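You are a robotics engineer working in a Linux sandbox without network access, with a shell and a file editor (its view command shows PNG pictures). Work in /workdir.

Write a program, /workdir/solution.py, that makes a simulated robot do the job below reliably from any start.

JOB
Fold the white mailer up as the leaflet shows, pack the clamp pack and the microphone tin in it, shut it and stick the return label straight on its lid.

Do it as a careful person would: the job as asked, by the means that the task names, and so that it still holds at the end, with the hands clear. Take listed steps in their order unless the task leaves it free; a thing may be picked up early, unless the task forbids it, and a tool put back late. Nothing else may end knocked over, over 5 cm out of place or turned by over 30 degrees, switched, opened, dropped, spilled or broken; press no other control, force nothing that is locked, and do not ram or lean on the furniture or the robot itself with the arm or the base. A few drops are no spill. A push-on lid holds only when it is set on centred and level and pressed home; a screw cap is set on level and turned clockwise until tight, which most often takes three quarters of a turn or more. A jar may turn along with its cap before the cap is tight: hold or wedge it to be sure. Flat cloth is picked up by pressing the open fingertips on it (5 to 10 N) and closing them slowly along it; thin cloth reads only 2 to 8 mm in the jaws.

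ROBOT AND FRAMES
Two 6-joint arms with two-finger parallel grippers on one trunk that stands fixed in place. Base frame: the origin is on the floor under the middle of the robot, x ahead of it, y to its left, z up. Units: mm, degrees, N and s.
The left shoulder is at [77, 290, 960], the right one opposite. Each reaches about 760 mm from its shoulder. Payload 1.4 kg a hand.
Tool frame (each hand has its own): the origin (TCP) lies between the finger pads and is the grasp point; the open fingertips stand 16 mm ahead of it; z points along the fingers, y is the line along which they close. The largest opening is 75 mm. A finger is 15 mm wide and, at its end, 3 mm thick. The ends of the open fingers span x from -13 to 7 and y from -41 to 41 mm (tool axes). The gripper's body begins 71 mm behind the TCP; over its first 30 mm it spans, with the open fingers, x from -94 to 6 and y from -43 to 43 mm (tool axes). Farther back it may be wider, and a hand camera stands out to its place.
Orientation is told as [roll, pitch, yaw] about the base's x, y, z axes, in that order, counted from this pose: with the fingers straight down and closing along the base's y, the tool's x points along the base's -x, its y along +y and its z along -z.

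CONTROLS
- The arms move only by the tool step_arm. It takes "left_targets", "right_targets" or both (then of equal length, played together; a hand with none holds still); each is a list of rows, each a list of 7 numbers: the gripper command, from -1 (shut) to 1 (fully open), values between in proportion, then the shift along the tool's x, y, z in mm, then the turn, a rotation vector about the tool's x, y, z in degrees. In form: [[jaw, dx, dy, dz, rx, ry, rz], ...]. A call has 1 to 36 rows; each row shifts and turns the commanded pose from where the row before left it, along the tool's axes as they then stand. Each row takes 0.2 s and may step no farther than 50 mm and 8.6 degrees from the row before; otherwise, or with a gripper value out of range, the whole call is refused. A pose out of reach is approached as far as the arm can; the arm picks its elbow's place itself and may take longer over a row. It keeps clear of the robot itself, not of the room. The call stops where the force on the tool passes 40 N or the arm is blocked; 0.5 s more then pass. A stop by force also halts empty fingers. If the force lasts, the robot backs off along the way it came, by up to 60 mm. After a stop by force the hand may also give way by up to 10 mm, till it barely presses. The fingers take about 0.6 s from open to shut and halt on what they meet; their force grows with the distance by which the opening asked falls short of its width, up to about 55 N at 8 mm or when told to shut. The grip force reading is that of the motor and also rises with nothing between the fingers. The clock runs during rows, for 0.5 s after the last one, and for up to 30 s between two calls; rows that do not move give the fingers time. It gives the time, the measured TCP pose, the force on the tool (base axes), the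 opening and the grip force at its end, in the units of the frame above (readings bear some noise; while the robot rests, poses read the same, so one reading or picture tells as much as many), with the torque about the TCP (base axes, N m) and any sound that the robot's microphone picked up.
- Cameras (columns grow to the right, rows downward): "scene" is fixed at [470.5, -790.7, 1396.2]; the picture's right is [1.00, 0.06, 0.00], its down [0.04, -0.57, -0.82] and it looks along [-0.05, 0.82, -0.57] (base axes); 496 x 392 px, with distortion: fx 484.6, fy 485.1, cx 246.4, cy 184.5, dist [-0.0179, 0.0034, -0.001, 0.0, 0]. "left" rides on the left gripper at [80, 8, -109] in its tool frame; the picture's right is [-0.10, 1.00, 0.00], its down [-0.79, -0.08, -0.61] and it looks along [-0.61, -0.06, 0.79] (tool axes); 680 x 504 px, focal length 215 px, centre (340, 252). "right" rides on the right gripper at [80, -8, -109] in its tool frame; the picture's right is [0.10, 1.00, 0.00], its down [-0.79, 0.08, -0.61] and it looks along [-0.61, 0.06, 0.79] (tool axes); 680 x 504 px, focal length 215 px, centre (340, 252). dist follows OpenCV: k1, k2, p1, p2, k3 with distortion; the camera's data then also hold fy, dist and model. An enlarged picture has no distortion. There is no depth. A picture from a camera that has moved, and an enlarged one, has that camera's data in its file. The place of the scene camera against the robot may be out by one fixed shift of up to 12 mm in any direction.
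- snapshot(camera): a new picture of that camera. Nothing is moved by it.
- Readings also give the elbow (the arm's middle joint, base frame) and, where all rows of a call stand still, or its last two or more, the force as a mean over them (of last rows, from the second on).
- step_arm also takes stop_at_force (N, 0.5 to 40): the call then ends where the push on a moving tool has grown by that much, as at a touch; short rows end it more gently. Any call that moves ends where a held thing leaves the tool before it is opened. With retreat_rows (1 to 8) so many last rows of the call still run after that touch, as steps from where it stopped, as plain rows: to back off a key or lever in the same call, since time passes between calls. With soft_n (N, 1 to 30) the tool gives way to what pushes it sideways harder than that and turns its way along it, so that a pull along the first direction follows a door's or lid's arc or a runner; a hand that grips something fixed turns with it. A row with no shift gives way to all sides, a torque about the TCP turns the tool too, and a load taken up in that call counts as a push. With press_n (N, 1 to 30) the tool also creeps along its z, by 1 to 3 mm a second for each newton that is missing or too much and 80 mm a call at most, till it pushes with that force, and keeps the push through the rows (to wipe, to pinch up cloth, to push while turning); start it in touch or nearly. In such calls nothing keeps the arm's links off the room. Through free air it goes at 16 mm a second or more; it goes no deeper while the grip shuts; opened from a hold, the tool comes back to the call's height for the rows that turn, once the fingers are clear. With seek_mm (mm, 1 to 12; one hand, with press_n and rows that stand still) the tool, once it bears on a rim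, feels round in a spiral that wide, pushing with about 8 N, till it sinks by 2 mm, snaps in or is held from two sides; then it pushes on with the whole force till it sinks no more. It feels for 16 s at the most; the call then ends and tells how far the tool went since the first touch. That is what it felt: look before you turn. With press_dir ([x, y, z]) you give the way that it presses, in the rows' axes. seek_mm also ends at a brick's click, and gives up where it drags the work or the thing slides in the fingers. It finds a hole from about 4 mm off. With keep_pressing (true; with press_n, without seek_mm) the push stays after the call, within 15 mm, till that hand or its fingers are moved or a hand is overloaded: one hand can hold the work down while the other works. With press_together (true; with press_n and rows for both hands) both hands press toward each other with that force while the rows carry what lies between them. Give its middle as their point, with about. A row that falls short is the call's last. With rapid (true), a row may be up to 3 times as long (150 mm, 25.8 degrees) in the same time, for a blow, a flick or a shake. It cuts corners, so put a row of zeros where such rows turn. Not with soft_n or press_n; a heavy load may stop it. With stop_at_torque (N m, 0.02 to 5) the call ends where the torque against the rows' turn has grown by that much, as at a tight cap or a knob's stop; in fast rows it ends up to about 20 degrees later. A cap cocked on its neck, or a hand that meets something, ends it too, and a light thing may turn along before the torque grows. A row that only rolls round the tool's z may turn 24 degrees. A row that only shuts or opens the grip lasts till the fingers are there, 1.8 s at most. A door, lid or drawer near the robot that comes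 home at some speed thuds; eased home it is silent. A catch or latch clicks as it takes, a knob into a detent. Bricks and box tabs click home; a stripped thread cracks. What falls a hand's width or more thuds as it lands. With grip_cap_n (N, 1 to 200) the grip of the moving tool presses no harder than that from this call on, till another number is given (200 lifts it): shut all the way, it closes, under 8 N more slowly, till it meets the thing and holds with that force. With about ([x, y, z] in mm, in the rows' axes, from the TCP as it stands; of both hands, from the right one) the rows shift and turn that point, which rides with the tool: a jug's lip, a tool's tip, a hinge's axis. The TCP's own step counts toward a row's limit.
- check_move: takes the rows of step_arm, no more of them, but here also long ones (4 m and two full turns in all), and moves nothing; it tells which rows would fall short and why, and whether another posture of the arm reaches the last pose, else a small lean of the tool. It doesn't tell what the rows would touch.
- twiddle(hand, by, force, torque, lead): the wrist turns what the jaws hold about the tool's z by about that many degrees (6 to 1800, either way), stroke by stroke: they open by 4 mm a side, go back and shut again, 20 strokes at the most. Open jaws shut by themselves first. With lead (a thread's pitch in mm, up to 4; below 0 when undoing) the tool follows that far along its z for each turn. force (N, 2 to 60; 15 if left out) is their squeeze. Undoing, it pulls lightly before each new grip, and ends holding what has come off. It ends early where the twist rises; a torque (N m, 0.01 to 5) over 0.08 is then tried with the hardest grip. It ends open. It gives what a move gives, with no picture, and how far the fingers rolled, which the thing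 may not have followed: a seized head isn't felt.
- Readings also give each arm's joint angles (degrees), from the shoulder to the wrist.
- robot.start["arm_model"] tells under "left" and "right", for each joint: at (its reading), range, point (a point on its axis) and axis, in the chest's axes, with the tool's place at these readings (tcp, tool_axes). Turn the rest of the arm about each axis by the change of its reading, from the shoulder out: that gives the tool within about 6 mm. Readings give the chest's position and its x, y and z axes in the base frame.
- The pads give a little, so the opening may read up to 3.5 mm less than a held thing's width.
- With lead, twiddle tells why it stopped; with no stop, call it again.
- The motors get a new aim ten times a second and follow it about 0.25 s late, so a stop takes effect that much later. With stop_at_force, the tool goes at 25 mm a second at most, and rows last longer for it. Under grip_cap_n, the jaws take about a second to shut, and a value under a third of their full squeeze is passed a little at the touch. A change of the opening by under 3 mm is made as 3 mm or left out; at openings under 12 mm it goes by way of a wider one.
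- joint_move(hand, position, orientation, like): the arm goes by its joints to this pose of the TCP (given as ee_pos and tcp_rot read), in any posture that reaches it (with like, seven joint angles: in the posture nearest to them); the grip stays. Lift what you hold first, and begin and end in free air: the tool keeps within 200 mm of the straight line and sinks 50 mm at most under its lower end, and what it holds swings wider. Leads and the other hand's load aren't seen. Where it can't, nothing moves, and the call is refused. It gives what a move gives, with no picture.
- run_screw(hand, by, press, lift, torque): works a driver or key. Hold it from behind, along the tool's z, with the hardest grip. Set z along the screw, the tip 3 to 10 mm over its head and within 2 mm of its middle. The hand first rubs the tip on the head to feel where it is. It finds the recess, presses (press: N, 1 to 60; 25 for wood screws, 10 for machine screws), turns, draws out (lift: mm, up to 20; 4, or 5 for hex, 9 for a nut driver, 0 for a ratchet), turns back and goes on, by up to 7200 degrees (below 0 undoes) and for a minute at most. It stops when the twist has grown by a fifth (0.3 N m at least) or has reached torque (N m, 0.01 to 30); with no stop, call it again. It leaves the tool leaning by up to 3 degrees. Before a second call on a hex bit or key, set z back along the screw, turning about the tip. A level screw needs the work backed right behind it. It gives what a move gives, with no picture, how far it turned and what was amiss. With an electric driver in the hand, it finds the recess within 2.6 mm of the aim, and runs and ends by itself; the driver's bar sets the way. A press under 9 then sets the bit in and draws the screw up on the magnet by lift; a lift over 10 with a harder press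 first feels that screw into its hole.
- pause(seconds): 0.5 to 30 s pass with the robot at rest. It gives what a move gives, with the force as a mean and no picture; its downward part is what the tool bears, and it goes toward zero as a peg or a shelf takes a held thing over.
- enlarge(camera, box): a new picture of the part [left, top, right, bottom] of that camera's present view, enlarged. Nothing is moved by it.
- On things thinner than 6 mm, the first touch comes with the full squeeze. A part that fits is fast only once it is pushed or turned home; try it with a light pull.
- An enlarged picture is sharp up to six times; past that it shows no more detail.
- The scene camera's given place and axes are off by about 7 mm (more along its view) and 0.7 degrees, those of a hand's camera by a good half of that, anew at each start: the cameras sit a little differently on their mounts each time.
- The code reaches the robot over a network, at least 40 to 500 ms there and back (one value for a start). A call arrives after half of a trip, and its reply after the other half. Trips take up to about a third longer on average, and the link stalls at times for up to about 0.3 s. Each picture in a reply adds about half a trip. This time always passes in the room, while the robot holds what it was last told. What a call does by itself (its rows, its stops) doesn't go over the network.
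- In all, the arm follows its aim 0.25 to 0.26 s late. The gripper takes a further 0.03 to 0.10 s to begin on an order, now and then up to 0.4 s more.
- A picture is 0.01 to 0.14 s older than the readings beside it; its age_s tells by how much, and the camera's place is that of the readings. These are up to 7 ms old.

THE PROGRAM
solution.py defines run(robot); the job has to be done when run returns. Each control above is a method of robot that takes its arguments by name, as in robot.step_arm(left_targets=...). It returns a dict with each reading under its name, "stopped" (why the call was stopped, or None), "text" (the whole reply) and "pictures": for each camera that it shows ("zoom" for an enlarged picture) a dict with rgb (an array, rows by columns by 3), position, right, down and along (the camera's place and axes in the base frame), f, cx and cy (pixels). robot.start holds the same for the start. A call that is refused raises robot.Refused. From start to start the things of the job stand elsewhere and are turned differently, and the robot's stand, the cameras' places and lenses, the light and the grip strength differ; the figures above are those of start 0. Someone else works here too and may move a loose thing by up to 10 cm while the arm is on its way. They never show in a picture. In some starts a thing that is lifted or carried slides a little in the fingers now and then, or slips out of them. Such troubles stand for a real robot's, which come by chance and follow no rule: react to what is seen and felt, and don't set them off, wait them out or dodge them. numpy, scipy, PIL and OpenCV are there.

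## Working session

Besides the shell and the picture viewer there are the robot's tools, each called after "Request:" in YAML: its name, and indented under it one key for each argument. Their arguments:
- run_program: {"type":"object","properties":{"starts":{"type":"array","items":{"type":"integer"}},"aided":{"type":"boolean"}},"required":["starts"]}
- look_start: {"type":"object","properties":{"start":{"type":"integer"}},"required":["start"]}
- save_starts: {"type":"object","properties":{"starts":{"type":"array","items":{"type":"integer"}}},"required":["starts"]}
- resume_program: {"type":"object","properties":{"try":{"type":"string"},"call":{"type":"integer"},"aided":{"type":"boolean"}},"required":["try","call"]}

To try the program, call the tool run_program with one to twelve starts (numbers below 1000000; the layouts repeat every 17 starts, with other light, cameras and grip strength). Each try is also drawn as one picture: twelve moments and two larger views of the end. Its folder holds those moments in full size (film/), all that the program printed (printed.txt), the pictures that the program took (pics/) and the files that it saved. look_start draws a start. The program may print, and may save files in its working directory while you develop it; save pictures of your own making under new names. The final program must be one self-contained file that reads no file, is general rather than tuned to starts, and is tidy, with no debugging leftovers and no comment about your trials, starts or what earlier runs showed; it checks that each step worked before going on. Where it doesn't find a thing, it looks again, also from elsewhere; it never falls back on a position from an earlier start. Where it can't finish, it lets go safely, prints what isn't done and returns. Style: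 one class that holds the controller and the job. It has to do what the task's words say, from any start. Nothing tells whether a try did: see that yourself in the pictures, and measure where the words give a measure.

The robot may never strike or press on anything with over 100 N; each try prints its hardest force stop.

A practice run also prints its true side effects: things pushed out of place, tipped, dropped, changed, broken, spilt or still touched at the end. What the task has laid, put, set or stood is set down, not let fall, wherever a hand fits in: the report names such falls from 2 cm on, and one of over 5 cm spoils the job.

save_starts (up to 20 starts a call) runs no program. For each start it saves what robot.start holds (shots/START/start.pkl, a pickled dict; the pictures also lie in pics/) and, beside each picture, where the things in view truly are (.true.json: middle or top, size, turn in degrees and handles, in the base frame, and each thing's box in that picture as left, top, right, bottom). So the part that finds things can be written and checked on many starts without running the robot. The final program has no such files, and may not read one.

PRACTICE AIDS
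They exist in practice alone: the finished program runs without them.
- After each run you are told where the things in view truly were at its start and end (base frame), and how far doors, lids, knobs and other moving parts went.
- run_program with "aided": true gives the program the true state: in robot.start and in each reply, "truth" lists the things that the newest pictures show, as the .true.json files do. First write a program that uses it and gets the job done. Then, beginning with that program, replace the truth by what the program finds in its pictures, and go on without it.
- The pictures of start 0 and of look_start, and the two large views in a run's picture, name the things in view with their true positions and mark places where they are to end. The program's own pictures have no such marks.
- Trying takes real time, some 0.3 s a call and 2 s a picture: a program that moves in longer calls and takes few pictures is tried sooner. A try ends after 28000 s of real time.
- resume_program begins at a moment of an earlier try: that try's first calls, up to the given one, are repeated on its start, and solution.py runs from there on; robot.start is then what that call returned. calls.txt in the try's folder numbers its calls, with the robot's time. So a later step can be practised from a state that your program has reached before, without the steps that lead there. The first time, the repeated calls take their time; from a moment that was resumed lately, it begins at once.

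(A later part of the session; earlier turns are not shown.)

```bash
cd /workdir; cat dev/core.py
```

```text
import re

import numpy as np
import cv2
from scipy.optimize import least_squares
from scipy.spatial.transform import Rotation

HANDS = ('left', 'right')
SIDE = {'left': 1, 'right': -1}
JOINTS = [0, 1, 3, 4, 5, 6]
DOWN = np.diag([-1.0, 1.0, -1.0])
TIP = np.array([1.0, 0.0, 16.0])
STIFFNESS = np.array([80.0, 80.0, 80.0, 10.0, 10.0, 10.0])
TABLE = 740.0
CARD = 3.0
OPEN = 75.0
HALF_OUTLINE = [(260.3, 0), (260.3, 46), (258.8, 53.5), (254, 61.2), (246.5, 66.1), (239, 67.6), (210, 67.6), (209.5, 73.1),
                (202.5, 73.2), (185.5, 120.4), (154.2, 120.4), (141.4, 112.6), (130.8, 104.6), (122.1, 96.1), (116, 87.3),
                (113, 80.2), (107, 81.3), (105.6, 102.7), (91.3, 127.6), (59.2, 127.7), (55, 123.6), (53.3, 123.6), (53.3, 141.4),
                (49.1, 141.8), (45.9, 202.5), (10.3, 202.5), (7.8, 205.6), (-7.8, 205.6), (-10.3, 202.5), (-45.9, 202.5),
                (-49.1, 141.8), (-53.3, 141.4), (-53.3, 123.6), (-55, 123.6), (-59.2, 127.7), (-91.3, 127.6), (-105.6, 102.7),
                (-107, 81.3), (-109, 80.8), (-109, 11), (-103.4, 9.4), (-99.4, 5.4), (-98, 0)]
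OUTLINE = np.array(HALF_OUTLINE + [(u, -v) for u, v in HALF_OUTLINE[-2:0:-1]])

UP = np.array([0.0, 0.0, 1.0])

# The panels of the blank, lying flat: u runs from the front wall to the lid and v to the left.
# name: (the panel that it hangs on, a point of its crease, the way it extends from there, its outline)
PANELS = {
    'base': (None, (0, 0), (0, 0), [(51.4, 83.3), (-51.4, 83.3), (-51.4, -83.3), (51.4, -83.3)]),
    'front': ('base', (-51.4, 0), (-1, 0), [(-51.4, 80.8), (-109, 80.8), (-109, -80.8), (-51.4, -80.8)]),
    'back': ('base', (51.4, 0), (1, 0), [(108.6, 80.8), (51.4, 80.8), (51.4, -80.8), (108.6, -80.8)]),
    'lid': ('back', (108.6, 0), (1, 0), [(208.5, 73.1), (108.6, 73.1), (108.6, -73.1), (208.5, -73.1)]),
    'flap': ('lid', (208.5, 0), (1, 0), [(260.3, 46), (254, 61.2), (239, 67.6), (208.5, 67.6), (208.5, -67.6), (239, -67.6),
                                         (254, -61.2), (260.3, -46)])}
for hand, side in SIDE.items():
    for name, parent, crease, outline in (
            ('front ear', 'front', 80, [(-55, 80), (-55, 124), (-59.2, 127.7), (-91.3, 127.6), (-105.6, 102.7), (-107, 80)]),
            ('back ear', 'back', 80, [(107, 80), (105.6, 102.7), (91.3, 127.6), (59.2, 127.7), (55, 124), (55, 80)]),
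            ('outer', 'base', 83.3, [(53.3, 83.3), (53.3, 140.3), (-53.3, 140.3), (-53.3, 83.3)]),
            ('top', hand + ' outer', 140.3, [(49.1, 140.3), (49.1, 147.1), (-49.1, 147.1), (-49.1, 140.3)]),
            ('inner', hand + ' top', 147.1, [(49, 147.1), (45.9, 202.5), (-45.9, 202.5), (-49, 147.1)]),
            ('wing', 'lid', 71.7, [(203, 71.7), (185.5, 120.4), (154.2, 120.4), (130.8, 104.6), (116, 87.3), (110, 71.7)])):
        PANELS[hand + ' ' + name] = (parent, (0, side * crease), (0, side), [(u, side * v) for u, v in outline][::side])


def turn(x=0.0, y=0.0, z=0.0):
    """The rotation matrix of a rotation vector in degrees."""
    return Rotation.from_rotvec([x, y, z], degrees=True).as_matrix()


def turn_of(R):
    """The rotation vector, in degrees, of a rotation matrix."""
    return Rotation.from_matrix(R).as_rotvec(degrees=True)


def unit(v):
    return np.asarray(v, float) / np.linalg.norm(v)


class MailerJob:
    def __init__(self, robot):
        self.robot = robot
        self.state = robot.start
        self.arm = {h: self.read_arm(h) for h in HANDS}
        self.offset = {h: np.zeros(6) for h in HANDS}
        self.command = {h: self.reading(h) for h in HANDS}
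        self.goal = {h: self.full(self.tip(h)) for h in HANDS}
        self.jaw = {h: self.state[h + '_grip_width'] for h in HANDS}
        self.mount = {}
        for h in HANDS:
            p, R = self.reading(h)
            cp, cR = self.given_camera(self.state['pictures'][h])
            self.mount[h] = (R.T @ (cp - p), R.T @ cR)
        self.box_p, self.box_R = np.zeros(3), np.eye(3)

    # ---------------------------------------------------------------- kinematics

    def read_arm(self, hand):
        model = self.state['arm_model'][hand]
        chest = np.array(self.state['chest position'])
        axis = np.array([unit(a) for a in np.array(model['axis'])[JOINTS]])
        low, high = np.array(model['range'])[JOINTS].T
        return dict(at=np.array(model['at'])[JOINTS], low=low, high=high, axis=axis,
                    point=np.array(model['point'])[JOINTS] + chest,
                    cross=np.array([np.cross(np.eye(3), a) for a in axis]), tcp=np.array(model['tcp']) + chest,
                    tool=Rotation.from_matrix(np.array(model['tool_axes']).T).as_matrix())

    def chain(self, hand, q):
        """The TCP's pose and the joints' points and axes at these joint angles."""
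        arm = self.arm[hand]
        R, t = np.eye(3), np.zeros(3)
        points, axes = [], []
        for K, a, p, d in zip(arm['cross'], arm['axis'], arm['point'], np.radians(q - arm['at'])):
            points.append(R @ p + t)
            axes.append(R @ a)
            M = np.eye(3) + np.sin(d) * K + (1 - np.cos(d)) * K @ K
            t = t + R @ (p - M @ p)
            R = R @ M
        return R @ arm['tcp'] + t, R @ arm['tool'], np.array(points), np.array(axes)

    def solve(self, hand, p, R, q):
        """Joint angles near q for a TCP pose, and by how many mm the pose is missed."""
        arm = self.arm[hand]
        for _ in range(60):
            pq, Rq, points, axes = self.chain(hand, q)
            e = np.r_[p - pq, 150 * np.radians(turn_of(R @ Rq.T))]
            miss = np.linalg.norm(e)
            if miss < 0.05:
                break
            J = np.hstack([np.cross(axes, pq - points), 150 * axes]).T
            dq = np.degrees(J.T @ np.linalg.solve(J @ J.T + (20 + miss) * np.eye(6), e))
            new = np.clip(q + dq * min(1, 25 / np.abs(dq).max()), arm['low'], arm['high'])
            if np.abs(new - q).max() < 0.005:
                break
            q = new
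        return q, miss

    def margin(self, hand, q):
        return min((q - self.arm[hand]['low']).min(), (self.arm[hand]['high'] - q).min())

    def joints(self, hand):
        return np.array(self.state[hand + '_joint angles'])[JOINTS]

    def reading(self, hand):
        R = Rotation.from_euler('xyz', self.state[hand + '_tcp_rot'], degrees=True).as_matrix() @ DOWN
        return np.array(self.state[hand + '_ee_pos']), R

    def corrected(self, hand, p, R, q, offset):
        """The true TCP pose that belongs to a pose and joint angles as they are read."""
        p0, R0 = self.chain(hand, q)[:2]
        p1, R1 = self.chain(hand, q + offset)[:2]
        return p + p1 - p0, R1 @ R0.T @ R

    def tip(self, hand):
        """The true pose of the point between the fingertips."""
        p, R = self.corrected(hand, *self.reading(hand), self.joints(hand), self.offset[hand])
        return p + R @ TIP, R

    # ---------------------------------------------------------------- motion

    def track(self, hand, poses, step, swing):
        """The TCP commands, row by row, that take the fingertips through these true poses, or None.

        A pose is a place and an orientation; the force and torque that the tips are to exert and the opening may follow.
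        """
        p0, R0, W0 = self.goal[hand]
        jaw0 = self.jaw[hand]
        q = self.joints(hand) + self.offset[hand]
        out = []
        for pose in poses:
            p1, R1, W1 = self.full(pose)
            jaw1 = pose[3] if len(pose) > 3 else jaw0
            w = turn_of(R0.T @ R1)
            rows = np.linalg.norm(w) / swing + np.linalg.norm(W1 - W0) / 5
            n = max(1, int(np.ceil(max(rows, np.linalg.norm(p1 - p0) / step))))
            for s in np.arange(1, n + 1) / n:
                p, R, W = p0 + s * (p1 - p0), R0 @ turn(*(s * w)), W0 + s * (W1 - W0)
                q, miss = self.solve(hand, p - R @ TIP, R, q)
                points, axes = self.chain(hand, q)[2:]
                torques = np.cross(axes, (p - points) / 1000) @ W[:3] + axes @ W[3:]
                aim = q - self.offset[hand] + np.degrees(torques / STIFFNESS)
                if miss > 1.0 or self.margin(hand, aim) < 1.0:
                    return None
                out.append((*self.chain(hand, aim)[:2], jaw0 + s * (jaw1 - jaw0)))
            p0, R0, W0, jaw0 = p1, R1, W1, jaw1
        return out

    @staticmethod
    def full(pose):
        load = pose[2] if len(pose) > 2 else []
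        return np.array(pose[0], float), pose[1], np.r_[load, np.zeros(6 - len(load))]

    def rows(self, aims):
        """The rows that take the hands' commands through a list of aims, and for each row the aim that it leads to."""
        rows, index, command = {h: [] for h in aims[0]}, [], dict(self.command)
        for k, aim in enumerate(aims):
            steps = {h: (p - command[h][0], turn_of(command[h][1].T @ R)) for h, (p, R, _) in aim.items()}
            parts = 1 + int(max(max(np.linalg.norm(d) / 48, np.linalg.norm(w) / 8.5) for d, w in steps.values()))
            for h, (d, w) in steps.items():
                for i in range(parts):
                    R = command[h][1] @ turn(*(w * i / parts))
                    row = np.r_[np.clip(aim[h][2] / 37.5 - 1, -1, 1), R.T @ d / parts, w / parts]
                    rows[h].append([round(float(x), 5) for x in row])
                command[h] = aim[h][:2]
            index += [k] * parts
        return rows, index

    def move(self, left=None, right=None, jaw=None, step=30.0, swing=7.0, rest=0, through=False, **options):
        """Take the fingertips of one hand or both through lists of true poses; returns why they stopped short, or None.

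        With `through`, the move goes on when the card leaves the fingers.
        """
        paths = {h: poses for h, poses in zip(HANDS, (left, right)) if poses is not None}
        self.jaw.update(jaw or {})
        tracks = {h: self.track(h, poses, step, swing) for h, poses in paths.items()}
        if any(t is None for t in tracks.values()):
            raise RuntimeError('a pose is out of reach')
        still = {h: (*self.command[h], self.jaw[h]) for h in HANDS}
        aims = [{h: t[min(k, len(t) - 1)] if t else still[h] for h, t in tracks.items()}
                for k in range(max(map(len, tracks.values())) + rest)]
        goals = {**self.goal, **{h: self.full(path[-1]) for h, path in paths.items() if path}}
        while aims:
            rows, index = self.rows(aims)
            done = index[36] if len(index) > 36 else len(aims)
            self.state = self.robot.step_arm(**{h + '_targets': r[:np.searchsorted(index, done)] for h, r in rows.items()}, **options)
            stop = self.state['stopped']
            if not stop and 'out of reach' not in self.state['text']:
                for h, (p, R, width) in aims[done - 1].items():
                    self.command[h], self.jaw[h] = (p, R), width
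                aims = aims[done:]
                continue
            row = re.search(r'row (\d+)', stop or self.state['text'])
            done = index[min(int(row.group(1)), len(index)) - 1] if row else 0
            for h in HANDS if stop else rows:
                self.command[h], self.goal[h] = self.reading(h), self.full(self.tip(h))
                self.jaw[h] = aims[done].get(h, still[h])[2]
            if not (through and stop and 'left the tool' in stop):
                return stop or 'out of reach'
            aims = [{**still, **aim} for aim in aims[done:]]
        self.goal = goals
        return None

    def go(self, hand, *poses, jaw=None, **options):
        return self.move(**{hand: list(poses)}, jaw=None if jaw is None else {hand: jaw}, **options)

    def settle(self, hand, p, R, within=1.0, tries=3):
        """Bring the fingertips to a pose in free air, making up for the joints' friction."""
        for _ in range(tries):
            error = p - self.tip(hand)[0]
            if np.linalg.norm(error) < within:
                break
            self.go(hand, (self.goal[hand][0] + error, R), rest=1)

    def touch(self, hand, p, R, load):
        """The end of a path that comes gently onto a surface at p and then leans on it with this load."""
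        load = self.full((p, R, load))[2]
        way = unit(load[:3])
        return ([(p - d * way, R) for d in (14, 9, 6, 4, 2, 0)] + [(p, R, load * f / np.linalg.norm(load[:3])) for f in (1, 2, 3, 3)]
                + [(p, R, load)])

    def force(self, hand):
        return np.array(self.state[hand + '_ft_force'])

    def at(self, u, v, z):
        """The place in the room of a point in the mailer's frame, z above the table."""
        return self.box_p + self.box_R @ np.array([u, v, z], float)

    def local(self, p):
        return self.box_R.T @ (p - self.box_p)

    # ---------------------------------------------------------------- cameras

    @staticmethod
    def given_camera(picture):
        axes = np.c_[picture['right'], picture['down'], picture['along']]
        return np.array(picture['position']), Rotation.from_matrix(axes).as_matrix()

    def camera(self, hand):
        p, R = self.tip(hand)
        return p + R @ (self.mount[hand][0] - TIP), R @ self.mount[hand][1]

    def look(self, camera, box=None):
        """A new picture, with the camera's pose as well as it is known."""
        if box is None:
            reply = self.robot.snapshot(camera=camera)
        else:
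            reply = self.robot.enlarge(camera=camera, box=[int(round(b)) for b in box])
        picture = dict(next(iter(reply['pictures'].values())))
        picture['p'], picture['R'] = self.given_camera(picture)
        if camera != 'scene':
            picture['p'], picture['R'] = self.camera(camera)
        self.on_look(camera, picture, reply)
        return picture

    @staticmethod
    def project(picture, points):
        X = (np.asarray(points, float) - picture['p']) @ picture['R']
        return np.array([picture['cx'], picture['cy']]) + picture['f'] * X[..., :2] / np.maximum(X[..., 2:], 1.0)

    @staticmethod
    def sample(image, uv):
        uv = (uv - 0.5).astype(np.float32)
        return cv2.remap(image, uv[..., 0], uv[..., 1], cv2.INTER_LINEAR, borderMode=cv2.BORDER_CONSTANT,
                         borderValue=(np.nan,) * 4)

    @staticmethod
    def rim_points(outline, step=6.0):
        """Points along a closed outline, with their outward normals."""
        points, normals = [], []
        for a, b in zip(outline, np.roll(outline, -1, 0)):
            length = np.linalg.norm(b - a)
            if length >= 7:
                t = (b - a) / length
                n = max(1, int((length - 4) / step))
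                for s in (np.arange(n) + 0.5) / n * (length - 4) + 2:
                    points.append(a + t * s)
                    normals.append([t[1], -t[0]])
        return np.array(points), np.array(normals)

    def fit_blank(self, picture, reaches=(30, 20, 12, 6, 4, 3, 3)):
        """The pose of the flat blank in the camera's axes, from its outline, and the number of points that fit."""
        R, t = picture['R'].T @ self.box_R, picture['R'].T @ (self.box_p - picture['p'])
        rgb = cv2.GaussianBlur(picture['rgb'].astype(np.float32), (0, 0), 0.7)
        rim, normal = self.rim_points(OUTLINE)
        outward = np.c_[normal, np.zeros(len(rim))]
        f, centre = picture['f'], np.array([picture['cx'], picture['cy']])

        def pixel(X):
            return centre + f * X[:, :2] / np.maximum(X[:, 2:], 1.0)

        for reach in reaches:
            facing = (((-R.T @ t)[:2] - rim) * normal).sum(1) > 0
            P = np.c_[rim, np.where(facing, 0.0, CARD)]
            X = P @ R.T + t
            uv = pixel(X)
            n = (pixel(X + np.cross([0, 0, 1], outward) @ R.T) - uv) @ np.array([[0, -1], [1, 0]])
            n *= (np.sign(((pixel(X + outward @ R.T) - uv) * n).sum(1)) / (np.linalg.norm(n, axis=1) + 1e-9))[:, None]
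            s = np.arange(-reach - 3, reach + 3.01, 0.5)
            strip = self.sample(rgb, uv[:, None] + s[None, :, None] * n[:, None])
            red, blue = strip[..., 0], strip[..., 2]
            fall = np.nan_to_num(blue[:, 4:-8] - blue[:, 8:-4])
            inside, outside = blue[:, :-12], blue[:, 12:]
            valid = (outside < 0.5 * inside) & (outside < 0.62 * red[:, 12:]) & (inside > 0.55 * red[:, :-12]) & (inside > 50)
            k = (fall * valid * np.exp(-0.5 * (s[6:-6] / reach) ** 2)).argmax(1)
            i = np.arange(len(k))
            good = (fall[i, k] * valid[i, k] > 15) & (X[:, 2] > 20) & (k > 0) & (k < fall.shape[1] - 1)
            if good.sum() < 20:
                return R, t, 0
            k = np.clip(k, 1, fall.shape[1] - 2)
            a, b, c = fall[i, k - 1], fall[i, k], fall[i, k + 1]
            shift = s[6:-6][k] + 0.5 * np.clip(0.5 * (a - c) / np.minimum(a - 2 * b + c, -1e-3), -1, 1)
            seen, n, P = (uv + n * shift[:, None])[good], n[good], P[good]
            for _ in range(6):
                X = P @ R.T + t
                r = ((seen - pixel(X)) * n).sum(1)
                g = f * np.c_[n / X[:, 2:], -(n * X[:, :2]).sum(1) / X[:, 2] ** 2]
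                J = np.c_[np.cross(X, g), g]
                w = 1 / (1 + (r / max(0.5, reach / 6)) ** 2)
                dx = np.linalg.solve(J.T @ (J * w[:, None]) + np.diag([1e3] * 3 + [1e-2] * 3), J.T @ (w * r))
                M = Rotation.from_rotvec(dx[:3]).as_matrix()
                R, t = M @ R, M @ t + dx[3:]
        return R, t, int((np.abs(r) < 1).sum())

    # ---------------------------------------------------------------- calibration

    def stance(self, hand, p, lean=0.0, side=0.0, roll=0.0):
        """An orientation whose fingers lean away from the shoulder by `lean` and point to the left by `side`."""
        away = p - self.arm[hand]['point'][0]
        return turn(z=np.degrees(np.arctan2(away[1], away[0]))) @ turn(side, -lean) @ turn(z=roll) @ DOWN

    def park(self, hand):
        return np.array([250.0, 330.0 * SIDE[hand], 985.0]), DOWN

    def calibrate(self):
        """Find the joints' offsets, the hand cameras' places and the blank's pose from views of the blank."""
        views = []
        for h in HANDS:
            s = SIDE[h]
            for u, v, z, lean, side, roll in ((-20, 90, 130, 5, 0, 20), (10, 20, 120, 25, -15, -70), (0, 40, 90, 15, 20, -85),
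                                              (0, 90, 100, 0, 0, 0), (30, 30, 130, 30, 0, 10), (30, 20, 90, 20, -15, 75),
                                              (20, 70, 110, 10, 15, 85), (0, 20, 80, 15, 0, 30)):
                p = self.box_p + [u, s * v, z]
                for more in (0, 8, 16):
                    R = self.stance(h, p, lean + more, s * side, s * roll)
                    if self.track(h, [(p, R)], 30, 7):
                        break
                else:
                    continue
                self.go(h, (p, R), jaw=0, rest=1)
                R_seen, t_seen, n = self.fit_blank(self.look(h))
                if n > 60:
                    views.append((h, *self.reading(h), self.joints(h), R_seen, t_seen))
            self.go(h, self.park(h), step=40)
        mount, box_p, box_R = dict(self.mount), self.box_p, self.box_R

        def apply(x):
            for h, y in zip(HANDS, (x[:12], x[12:24])):
                self.offset[h] = y[:6] + [0, 0, 0.7, -1.6, 0, 0]
                self.mount[h] = (mount[h][0] + y[6:9], turn(*y[9:]) @ mount[h][1])
            self.box_p, self.box_R = box_p + [x[24], x[25], 0], turn(z=x[26]) @ box_R

        def errors(x):
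            apply(x)
            out = [x * np.r_[np.tile([1.5] * 3 + [0.6] * 3 + [0.2] * 3 + [1.5] * 3, 2), 0.02, 0.02, 0.05]]
            for h, p, R, q, R_seen, t_seen in views:
                p, R = self.corrected(h, p, R, q, self.offset[h])
                cp, cR = p + R @ self.mount[h][0], R @ self.mount[h][1]
                M = self.box_R @ R_seen.T @ cR.T
                out.append(np.r_[self.box_p + M @ (p - cp - cR @ t_seen) - p, 3 * turn_of(M)])
            return np.concatenate(out)

        fit = least_squares(errors, np.zeros(27), loss='soft_l1', f_scale=2.0)
        apply(fit.x)
        print('calibrated on %d views to %.1f mm' % (len(views), np.std(fit.fun[27:])), fit.x)

    def facing(self, fingers, camera):
        """The orientation with the fingers along one direction and the camera toward another (mailer's axes)."""
        z = unit(fingers)
        x = unit(camera - (camera @ z) * z)
        return self.box_R @ np.c_[x, np.cross(z, x), z]

    def refit_blank(self, picture):
        R, t, n = self.fit_blank(picture)
        if n < 50:
            return False
        R, p = picture['R'] @ R, picture['p'] + picture['R'] @ t
        self.box_p, self.box_R = np.r_[p[:2], TABLE], turn(z=np.degrees(np.arctan2(R[1, 0], R[0, 0])))
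        return True

    def leaning(self, toward, lean, roll):
        """The hand leans toward a bearing in the mailer's frame; with no roll its camera is on top."""
        return self.box_R @ turn(z=toward) @ turn(y=lean) @ turn(z=roll) @ DOWN
```

```bash
cd /workdir; cat dev/fold.py
```

```text
    # ---------------------------------------------------------------- poses in the mailer's frame

    def pose(self, place, R, force=(0, 0, 0), lever=(0, 0, 0)):
        """A pose of the tips from a place and a force in the mailer's axes; the force acts `lever` away from them."""
        force = self.box_R @ np.array(force, float)
        return self.at(*place), R, np.r_[force, np.cross(self.box_R @ np.array(lever, float) / 1000, force)]

    def turned(self, R, w):
        return self.box_R @ turn(*w) @ self.box_R.T @ R

    def reaches(self, hand, poses):
        return self.track(hand, poses, 40, 8) is not None

    def slanted(self, hand, outward, back, roll=0.0):
        """The hand leans to its own side and toward the front; its camera faces the front, or with roll 90 that side."""
        return self.box_R @ turn(-SIDE[hand] * outward) @ turn(y=-back) @ turn(z=-SIDE[hand] * roll) @ DOWN

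    def aside(self, hand, roll=45.0):
        self.go(hand, self.pose((-10, SIDE[hand] * 200, 130), self.slanted(hand, 15, 5, roll)), step=40)

    def frame(self, panel, angles):
        """The turn and shift that take a panel of the flat blank to its place at these crease angles."""
        parent, crease, out, _ = PANELS[panel]
        if parent is None:
            return np.eye(3), np.zeros(3)
        R, t = self.frame(parent, angles)
        M, c = turn(*(angles.get(panel, 0) * np.cross(np.r_[out, 0], UP))), np.r_[crease, CARD / 2]
        return R @ M, t + R @ (c - M @ c)

    def outside(self, panel, spot, angles, behind=4.0):
        """Where a fingertip stands that touches the outside of a panel at a spot of the flat blank, and the way it pushes."""
        M, t = self.frame(panel, angles)
        return M @ np.r_[spot, CARD / 2 - behind] + t, M[:, 2]

    def stiffness(self, hand, way):
        """The force per millimetre with which the arm resists a push along this direction."""
        points, axes = self.chain(hand, self.joints(hand))[2:]
        levers = np.cross(axes, (self.tip(hand)[0] - points) / 1000) @ way
        return 1e-3 / (levers ** 2 / STIFFNESS).sum()

    def sweep(self, hand, path, stops, force, most=10.0):
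        """Push a panel through these angles, the harder the more the fingertip lags; path(angle) is place, way, orientation."""
        for a, b in zip(stops, stops[1:] + stops[-1:] * 2):
            steps = [path(angle) for angle in np.linspace(a, b, int(abs(b - a) / 12) + 2)[1:]]
            self.go(hand, *[(*self.pose(place, R, force * way), *jaw) for place, way, R, *jaw in steps], step=15, rest=1, through=True)
            way = self.box_R @ steps[-1][1]
            lag = (self.goal[hand][0] - self.tip(hand)[0]) @ way
            if b == stops[-1]: self.say('sweep %.0f %.1fN lag %.0f' % (b, force, lag), hand)
            assert all(np.linalg.norm(self.goal[h][0] - self.tip(h)[0]) < 22 for h in HANDS if h != hand), self.say('pushed', *HANDS)
            if b == stops[-1] and lag < 3:
                break
            force = np.clip(force + 0.9 * lag * self.stiffness(hand, way), 0, most)
        return force

    def hold(self, hand, u, v, R, force=18.0, jaw=0.0):
        """Press the mailer to the table with shut fingertips."""
        down = self.touch(hand, *self.pose((u, v, CARD), R, -force * UP))
        self.go(hand, self.pose((u, v, 100), R), down[0], jaw=jaw, rest=1)
        self.settle(hand, *down[0], within=3, tries=1)
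        self.go(hand, *down[1:])

    def lift(self, hand, height=100.0):
        p, R = self.tip(hand)[0], self.goal[hand][1]
        self.go(hand, (p, R), (np.r_[p[:2], TABLE + height], R))

    # ---------------------------------------------------------------- the flat blank

    def steer(self, target):
        """Slide the flat blank to a place and square to the robot, caged between two fingertips in opposite corners."""
        yaw, start = turn_of(self.box_R)[2], self.box_p
        n = int(max(np.linalg.norm(target - start) / 10, abs(yaw) / 4)) + 2
        slant = 1 if yaw > 0 else -1
        above, paths, ends = {}, {}, {}
        for h in HANDS:
            flip = SIDE[h] * np.array([slant, 1, 0])
            places = [self.at(*(flip * c)) for c in ((72, 150, 0), (70, 140, 0), (68, 132, 0), (62, 131, 0))]
            places += [start + s * (target - start) + turn(z=yaw * (1 - s)) @ (flip * [56, 130, 0]) for s in np.linspace(0, 1, n)]
            for lean in (5, 12, 20, 28, 36, 44):
                poses = [(p + [0, 0, 1], self.stance(h, p, lean), np.r_[3 * unit(p - last + [0, 0, -1e-3])[:2], -5])
                         for p, last in zip(places, places[:1] + places)]
                above[h] = [(poses[0][0] + [0, 0, z], poses[0][1]) for z in (60, 14)]
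                if self.reaches(h, above[h] + poses + [(poses[-1][0] + [0, 0, 70], poses[-1][1])]):
                    break
            paths[h], ends[h] = self.touch(h, *poses[0])[1:] + poses[1:], poses[-1]
        self.move(**above, jaw=dict.fromkeys(HANDS, 0), rest=1)
        for h in HANDS:
            self.settle(h, *above[h][-1], within=2.5)
        self.move(**paths, rest=1)
        self.say('steered', *HANDS)
        self.move(**{h: [(self.tip(h)[0] + [0, 0, z], self.goal[h][1]) for z in (0, 12, 70)] for h in HANDS}, rest=1)
        self.box_p, self.box_R = target, np.eye(3)

    def prise(self, hand, edge, out, camera, tilt=42.0, land=(7.0, 0.0)):
        """Raise a panel that lies on the table: one finger bears on the card past the crease, the other lifts the edge."""
        edge, out, camera = np.r_[edge, 0.0], np.r_[out, 0.0], np.r_[camera, 0.0]
        axis = np.cross(out, UP)

        def on_toe(R, place, angle, force):
            lever = turn(*(angle * axis)) @ (out * OPEN / 2)
            return self.pose(place - lever, self.turned(R, angle * axis), force, lever)

        def on_heel(R, angle, width, press, share=0.9):
            lever = turn(*(angle * axis)) @ (-out * width / 2)
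            return self.pose(edge - width * out + CARD * UP - lever, self.turned(R, angle * axis), -press * UP, share * lever)

        start = edge + land[0] * out + land[1] * camera
        for lean in (0.03, 0.15, 0.25, 0.35):
            R = self.facing(-lean * camera - UP, camera)
            down = self.touch(hand, *on_toe(R, start, -8, -4 * UP))
            down += [on_toe(R, edge - 2 * out, a, -f * UP - out) for a, f in ((-8, 4), (-3, 6))]
            if self.reaches(hand, down + [on_heel(R, -2.3, OPEN, 20, 0.2), on_heel(R, tilt + 1, OPEN, 20), on_heel(R, tilt + 1, 60, 0)]):
                break
        self.go(hand, on_toe(R, start + 60 * UP, -8, 0 * UP), down[0], jaw=OPEN, rest=1, grip_cap_n=200)
        self.settle(hand, *down[0], within=1.5, tries=2)
        press = min(30, 98 * self.stiffness(hand, UP))
        self.go(hand, *down[1:], on_heel(R, -2.3, OPEN, press, 0.2), step=5)
        self.go(hand, jaw=0, rest=2, grip_cap_n=0.43 * press)
        width = self.state[hand + '_grip_width']
        self.say('pinch %.2f %.0fN %.0fN' % (lean, press, self.state[hand + '_grasp_force']), hand)
        self.go(hand, *[on_heel(R, a, width, press) for a in np.r_[4, np.linspace(11, tilt, 5)]], swing=8.3)
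        self.say('tilt %.0fN' % self.state[hand + '_grasp_force'], hand)
        held = self.state[hand + '_grip_width'] > 50
        self.go(hand, on_heel(R, tilt, OPEN, 10), jaw=OPEN, grip_cap_n=200, rest=1)
        p, tilted = on_heel(R, tilt, OPEN, 0)[:2]
        self.go(hand, (p, tilted), (p + 60 * UP, R))
        return held

    # ---------------------------------------------------------------- walls and ears

    def raise_front(self):
        self.aside('right')
        self.hold('left', 22, 35, self.slanted('left', 33, 0, 90), 26)
        R = self.slanted('right', 35, 8, 85)

        def wall(angle):
            edge, way = self.outside('front', (-109, -40), {'front': angle}, 2)
            face = self.outside('front', (-51.4 - 43, -40), {'front': angle})[0]
            return (edge - [0, 0, 16], unit(way + [0.4, 0, 0]), R) if angle < 75 else (face, way, R)

        self.go('right', self.pose((-122, -42, 60), R), self.pose((-120, -42, 14), R), jaw=0, rest=1)
        self.go('right', self.pose((-114, -42, 5), R), self.pose(wall(22)[0], R, (1.5, 0, 0)), step=5)
        force = self.sweep('right', wall, [22, 50, 90, 115, 138], 4)
        for force in np.arange(force + 3, 28, 3.5):
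            u, _, z = self.local(self.tip('right')[0])
            place, way, _ = wall(max(135, np.degrees(np.arctan2(z - 1.5, -51.4 - u)) + 9))
            self.go('right', self.pose(place, R, force * way), rest=2)
            self.say('flat %d' % force, 'right')
        self.go('right', self.pose(place, R, force * way), rest=12)
        self.say('flat', 'right')
        self.go('right', *[self.pose(wall(a)[0], R) for a in np.linspace(145, 76, 6)], step=20)
        self.lift('right')
        self.lift('left')
        self.say('rest', 'right')

    def tilted(self, hand, place, R, press, back, tilt):
        """The pose of a hand that holds the mailer and has rolled it about the lower edge on that hand's side."""
        place = place + back * unit(UP - self.box_R.T @ R[:, 2])
        edge, roll = np.array([0, SIDE[hand] * 90.0, 0]), (-SIDE[hand] * tilt, 0, 0)
        return self.pose(edge + turn(*roll) @ (place - edge), self.turned(R, roll), -press * UP)

    def by_front(self, hand, angle, press=0.0, back=0.0, tilt=0.0):
        """The pose of a hand that holds the front wall at this angle."""
        R = self.turned(self.slanted(hand, getattr(self, 'out', 24), 0, 90), (0, angle - 90, 0))
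        place = self.outside('front', (-80, SIDE[hand] * 48) if getattr(self, 'out', 24) < 30 else (-86, SIDE[hand] * 41), {'front': angle}, 0)[0]
        return self.tilted(hand, place, R, press, back, tilt)

    def by_ear(self, hand, angle, press=0.0, back=0.0, tilt=0.0, ear=88.0):
        """The pose of a hand that holds the back wall at this angle by its ear."""
        R = self.turned(self.slanted(hand, 90 - ear, self.lean[hand]), (0, -angle, 0))
        panel = hand + ' back ear'
        place = self.outside(panel, (81, SIDE[hand] * 104), {'back': angle, panel: ear}, 0)[0]
        return self.tilted(hand, place, R, press, back, tilt)

    def by_side(self, hand, angle=90.0, press=0.0, back=0.0, tilt=0.0):
        """The pose of a hand that holds the double wall on its side."""
        R = self.slanted(hand, 0, 48)
        return self.tilted(hand, np.array([self.along[hand], SIDE[hand] * 80, 33]), R, press, back, tilt)

    def grip(self, hand, by, angle, jaw=40.0):
        self.go(hand, by(hand, angle, back=80), by(hand, angle, back=45), jaw=jaw, rest=1)
        self.settle(hand, *by(hand, angle, back=45)[:2], within=3, tries=1)
        self.go(hand, by(hand, angle), step=15, rest=1)
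        self.go(hand, jaw=0, rest=2)
        self.say('gripped', hand); assert self.state[hand + '_grip_width'] > 1

    def carry(self, hand, by, angle, x, y):
        """Slide the mailer, which this hand holds, to a place and square to the robot."""
        place = self.local(self.tip(hand)[0])
        self.box_p, self.box_R = np.array([x, y, TABLE]), np.eye(3)
        p, R = self.at(*place), by(hand, angle)[1]
        self.go(hand, (p, R), step=10, rest=1)
        self.settle(hand, p, R, within=4)
        self.box_p = self.box_p + (self.tip(hand)[0] - p) * [1, 1, 0]
        self.say('carried', hand)

    def release(self, hand, by, angle, jaw=30.0):
        self.go(hand, by(hand, angle), jaw=jaw, rest=2)
        self.go(hand, by(hand, angle, back=45), by(hand, angle, back=80))

    def fold_ear(self, hand, end, top=180):
        side, panel = SIDE[hand], '%s %s ear' % (hand, end)
        start = self.angle.get(panel, 0)
        stances = {'front': ([12, 25, 36, 36, 32], [18, 14, 8, -5, -18], [95, 85, 35, 0, 0]),
                   'back': ([42, 42, 42, 36, 25], [3, 3, 3, 6, 10], [0, 0, 0, 0, 0])}[end]

        def ear(angle, behind=5.0):
            R = self.slanted(hand, *[np.interp(angle, [-40, 0, 60, 110, 160], a) for a in stances])
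            return *self.outside(panel, (80 if end == 'back' else -73, side * 116), {**self.angle, panel: angle}, behind), R

        p, _, R = ear(start, 16)
        away = -self.box_R.T @ R[:, 2]
        self.go(hand, self.pose(p + 75 * away + [0, 0, 30], R), self.pose(p + 60 * away, R), self.pose(p, R), jaw=0)
        self.sweep(hand, ear, [start] + [a for a in (10, 60, 120, 160) if a > start + 25] + [top], 1.5, 4)
        p, way, R = ear(top)
        away = -self.box_R.T @ R[:, 2]
        self.go(hand, self.pose(p, R), self.pose(p - 12 * way, R), self.pose(p - 15 * way + 75 * away, R))
        self.say('rest', hand)

    def crease_ear(self, hand, holder):
        """Bend a back ear up, which the holder offers by tilting the mailer."""
        def astride(lean, v, z, jaw):
            return *self.pose((80, SIDE[hand] * v, z), self.slanted(hand, lean, 10)), jaw

        self.lean[hand] = 10.0
        self.go(holder, self.by_front(holder, 90, 1, tilt=18), rest=1)
        self.go(hand, astride(45, 160, 130, OPEN), astride(50, 150, 60, OPEN), rest=1)
        self.go(hand, astride(50, 96, 54, OPEN), step=12)
        self.go(hand, astride(45, 98, 56, 0), step=1, rest=3)
        self.say('pinched', hand)
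        self.move(**{holder: [self.by_front(holder, 90, 3)], hand: [self.by_ear(hand, 0, ear=70)]}, step=10, swing=4, rest=1)
        self.go(hand, self.by_ear(hand, 0, 1, ear=102), rest=1)
        self.say('bent', hand)
        self.go(hand, self.by_ear(hand, 0, ear=75), self.by_ear(hand, 0, ear=55))
        self.go(hand, self.by_ear(hand, 0, ear=55), jaw=30, rest=1)
        self.go(hand, self.by_ear(hand, 0, back=70, ear=55))
        self.say('rest', hand)

    def lift_back(self, hand):
        """Raise the back wall by an ear; the wrist needs two grips for it."""
        self.lean[hand] = -8.0
        self.grip(hand, self.by_ear, 0, 36)
        self.go(hand, *[self.by_ear(hand, a, 3, ear=90) for a in np.linspace(0, 60, 8)], rest=1)
        self.say('lifted', hand)
        self.go(hand, *[self.by_ear(hand, a, ear=90) for a in np.linspace(52, 27, 4)])
        self.go(hand, jaw=30, rest=2)
        self.lean[hand] = -38.0
        self.go(hand, self.by_ear(hand, 27), rest=1)
        self.go(hand, jaw=0, rest=2)
        self.say('gripped', hand)
        self.go(hand, *[self.by_ear(hand, a, 3) for a in np.linspace(27, 85, 8)], rest=1)
        self.say('swung', hand)

    def roll_side(self, hand, holder, by, tilt):
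        side = SIDE[hand]

        def fingers(v, z, lean, jaw, force=(0, 0), finger=1, u=-9):
            """One fingertip (1: the inner, -1: the outer) stands at v and z."""
            place = np.array([u, side * v, z]) + finger * (turn(-side * lean) @ [0, side, 0]) * jaw / 2
            return *self.pose(place, self.slanted(hand, lean, np.interp(v, [105, 170], [30, 15])), (0, side * force[0], force[1])), jaw

        def flap(outer, top, lean, jaw, force):
            p, way = self.outside(hand + ' inner', (0, side * 186), {hand + ' outer': outer, hand + ' top': top}, 3)
            return fingers(side * p[1], p[2], lean, jaw, force * way[1:] * [side, 1], u=-16)

        def astride(top, inner, reach, low, force):
            """The outer fingertip leans on the outer wall, `low` above the table; the other bears on the inner wall."""
            angles = {hand + ' outer': 90, hand + ' top': top, hand + ' inner': inner}
            p = self.outside(hand + ' inner', (0, side * (147.1 + reach)), angles, 1.5)[0]
            across, up = 85 - side * p[1], p[2] - low
            return fingers(85, low, np.degrees(np.arctan2(up, across)), np.hypot(across, up), force, -1)

        end = 295 * np.array([np.cos(np.radians(tilt - 2)), np.sin(np.radians(tilt - 2))]) - [90, 0]
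        self.go(holder, by(holder, 85, 4, tilt=tilt), rest=1); self.say('tilted', holder)
        under = [fingers(end[0] + v, end[1] + z, 50, 0, u=-16) for v, z in ((34, 40), (22, -26), (-18, -34))]
        self.go(hand, *under, step=20)
        self.say('under', hand)
        self.move(**{holder: [by(holder, 85, 7)], hand: [fingers(*((175, 28) if tilt < 15 else (140, 56)), 50, 0, (-0.5, 0.5), u=-16)]},
                  step=8, swing=4, rest=1)
        self.say('down', hand)
        self.go(hand, fingers(132, 62, 50, 0, (-1, 1), u=-16), fingers(104, 90, 52, 0, (-1, 1), u=-16), flap(88, 20, 55, 10, 1.5), step=15)
        self.go(holder, by(holder, 92, 7))
        self.say('a', hand); self.sync()
        self.go(hand, flap(90, 35, 58, 60, 2.5), astride(35, 18, 38, 34, (-4, -2)), step=10, rest=1)
        self.say('b', hand)
        self.go(hand, astride(60, 25, 28, 37, (-3, -4)), astride(85, 20, 18, 40, (-2, -6)), swing=3, rest=2, through=True)
        self.say('d', hand)
        self.go(hand, astride(90, 40, 30, 33, (-2, -3)), fingers(88, 25, -8, 33, (-1, -1), -1), swing=4, rest=1, through=True)
        self.say('f', hand)
        self.go(hand, fingers(88, 24, -8, 24, (-1, 0), -1), fingers(88, 24, -7, 14, (-1, 0), -1), fingers(86, 24, -2, 10, (0, 0), -1),
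                swing=1, rest=2, through=True)
        self.say('i', hand)
        self.go(hand, fingers(85, 24, 3, 10, (0, -8), -1), swing=3, rest=2, through=True)
        self.say('j', hand)
        self.go(hand, self.by_side(hand), jaw=30, rest=2)
        self.say('open', hand)

    def latch(self, hand):
        """Squeeze a double wall till its tab stands over the slot, and stroke it down."""
        R = self.slanted(hand, 1, 30)
        self.go(hand, self.pose((-9, SIDE[hand] * 80, 24), R), jaw=0, rest=4, grip_cap_n=22, through=True)
        self.say('squeezed', hand)
        self.go(hand, self.pose((-9, SIDE[hand] * 80, 16), R, (0, 0, -10)), rest=3, grip_cap_n=5, through=True)
        self.say('stroked', hand)
        self.go(hand, self.by_side(hand), jaw=30, rest=2, grip_cap_n=200)
        self.say('open', hand)

    def press_home(self, hand):
        """Press on the top of a double wall, so that its tab goes home in the slot."""
        side, R = SIDE[hand], self.slanted(hand, 52, 25)
        self.go(hand, self.by_side(hand, back=60), self.pose((-9, side * 68, 95), R), rest=1)
        self.go(hand, *self.touch(hand, *self.pose((-9, side * 66, 60), R, (0, 0, -12))), jaw=0, rest=3)
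        self.say('pressed', hand)
        self.lift(hand, 110)

    # ---------------------------------------------------------------- the lid

    def by_wing(self, hand, angle, press=0.0, back=0.0):
        """The pose of a hand that holds a wing of the upright lid at this angle."""
        R = self.turned(self.slanted(hand, 52, 0, 90), (0, 0, SIDE[hand] * angle))
        place = self.outside(hand + ' wing', (163, SIDE[hand] * 92), {'back': 90, hand + ' wing': angle}, 0)[0]
        return self.tilted(hand, place, R, press, back, 0)

    def by_flap(self, hand, angle, press=0.0, back=0.0):
        """The pose of a hand that holds the tuck flap of the upright lid at this angle; the lid leans back as it bends."""
        lid = -0.14 * angle
        R = self.turned(self.slanted(hand, 30, 0, 90), (0, -angle - lid, 0))
        place = self.outside('flap', (225, SIDE[hand] * 46), {'back': 90, 'lid': lid, 'flap': angle}, 0)[0]
        return self.tilted(hand, place, R, press, back, 0)

    def crease(self, hand, by, angle):
        """Take a flat panel between the fingers, bend it to this angle and let it spring back."""
        self.grip(hand, by, 0, 50)
        self.go(hand, *[by(hand, a) for a in np.linspace(0, angle, 10)], rest=1)
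        self.say('bent', hand)
        self.go(hand, *[by(hand, a) for a in np.linspace(angle - 10, angle / 2, 4)])
        self.release(hand, by, angle / 2)
        self.say('rest', hand)

    def fold_wing(self, hand):
        """Push a creased wing round with the front finger, the other being behind the lid, and pinch it flat."""
        side = SIDE[hand]

        def finger(u, v, jaw, force=0.0):
            return *self.pose((u + jaw / 2, side * v, 110), self.slanted(hand, np.interp(v, [50, 100], [64, 52]), 0, 90), (0, -side * force, 0)), jaw

        p, R = finger(26, 120, 44)[:2]
        self.go(hand, (p + self.box_R @ [-5, side * 25, 35], R), finger(26, 120, 44), jaw=44, rest=1)
        self.settle(hand, p, R, within=2.5, tries=2)
        self.go(hand, finger(24, 85, 44, 0.5), finger(23, 65, 42, 2.5), finger(26, 45, 34, 2.5), step=12, rest=1)
        self.say('pushed', hand)
        self.go(hand, finger(38, 36, 20, 1), finger(48, 34, 0), step=4, rest=3, through=True)
        self.say('flat', hand)
        self.go(hand, finger(30, 42, 30), finger(28, 70, 34), finger(28, 120, 34), step=15, through=True)
        self.go(hand, (p + self.box_R @ [0, side * 40, 45], R))
        self.say('rest', hand)

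    def fold_flap(self, hand):
        """Push the creased flap down with the front finger, the other being behind the lid."""
        def finger(u, z, jaw, force=0.0):
            return *self.pose((u + jaw / 2, SIDE[hand] * 20, z), self.slanted(hand, 26, 0, 90), (0.25 * force, 0, -force)), jaw

        self.go(hand, finger(0, 222, 44), finger(26, 205, 44), rest=1)
        self.settle(hand, *finger(26, 205, 44)[:2], within=2, tries=2)
        self.go(hand, finger(26, 180, 44, 1), finger(28, 158, 44, 4), step=10, rest=1)
        self.say('down', hand)

    def shut(self, hand, other):
        """Lead the corner that the flap makes with the lid into the mailer, and press the lid home with the other hand."""
        v = SIDE[hand] * 26

        def corner(lid, press, flap=122.0, reach=28.0):
            """One fingertip lies on the flap, `reach` from its crease, and the other on the lid."""
            angles, lean = {'back': 90, 'lid': lid, 'flap': flap}, np.interp(lid, [0, 20, 70], [-4, 0, 36])
            p = self.outside('flap', (208.5 + reach, v), angles, 1.5)[0]
            on_lid, normal = self.outside('lid', (160, v), angles, 1.5)
            across = turn(y=-lean) @ [1, 0, 0]
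            jaw = (on_lid - p) @ normal / (across @ normal)
            return *self.pose(p + across * jaw / 2, self.turned(self.slanted(hand, 26, 0, 90), (0, -lean, 0)), -press * UP), jaw

        self.go(hand, corner(2, 4), step=6, rest=1)
        self.say('corner', hand)
        self.release(other, self.by_front, 90); self.aside(other, 80); self.sync()
        for lid in (22, 45, 68):
            self.go(hand, *[corner(a, 3.5) for a in np.linspace(lid - 15, lid, 3)], step=8, rest=1, through=True)
            self.say('lid %d' % lid, hand); assert np.linalg.norm(self.goal[hand][0] - self.tip(hand)[0]) < 25; self.sync()
        assert self.T()['lid']['now'] > 58
        R = self.slanted(other, 30, 8)

        def on_lid(angle, reach=50.0):
            return self.outside('lid', (108.6 + reach, SIDE[other] * 42), {'back': 90, 'lid': angle}, 2)[0]

        self.go(other, self.pose(on_lid(68) + [0, SIDE[other] * 20, 60], R), *self.touch(other, *self.pose(on_lid(68), R, -5 * UP)), jaw=0, rest=1)
        self.say('taken', other)
        p, R1 = self.tip(hand)[0], self.goal[hand][1]
        self.go(hand, (p - 15 * R1[:, 2], R1, [], 45), (p - 60 * R1[:, 2] + 20 * UP, R1), step=10, through=True)
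        self.say('out', hand)
        for press in (6, 10, 15):
            self.go(other, self.pose(on_lid(90), R, -press * UP), step=5, rest=2)
            self.say('press', other)
        self.lift(other, 120)
        self.say('rest', other)
```

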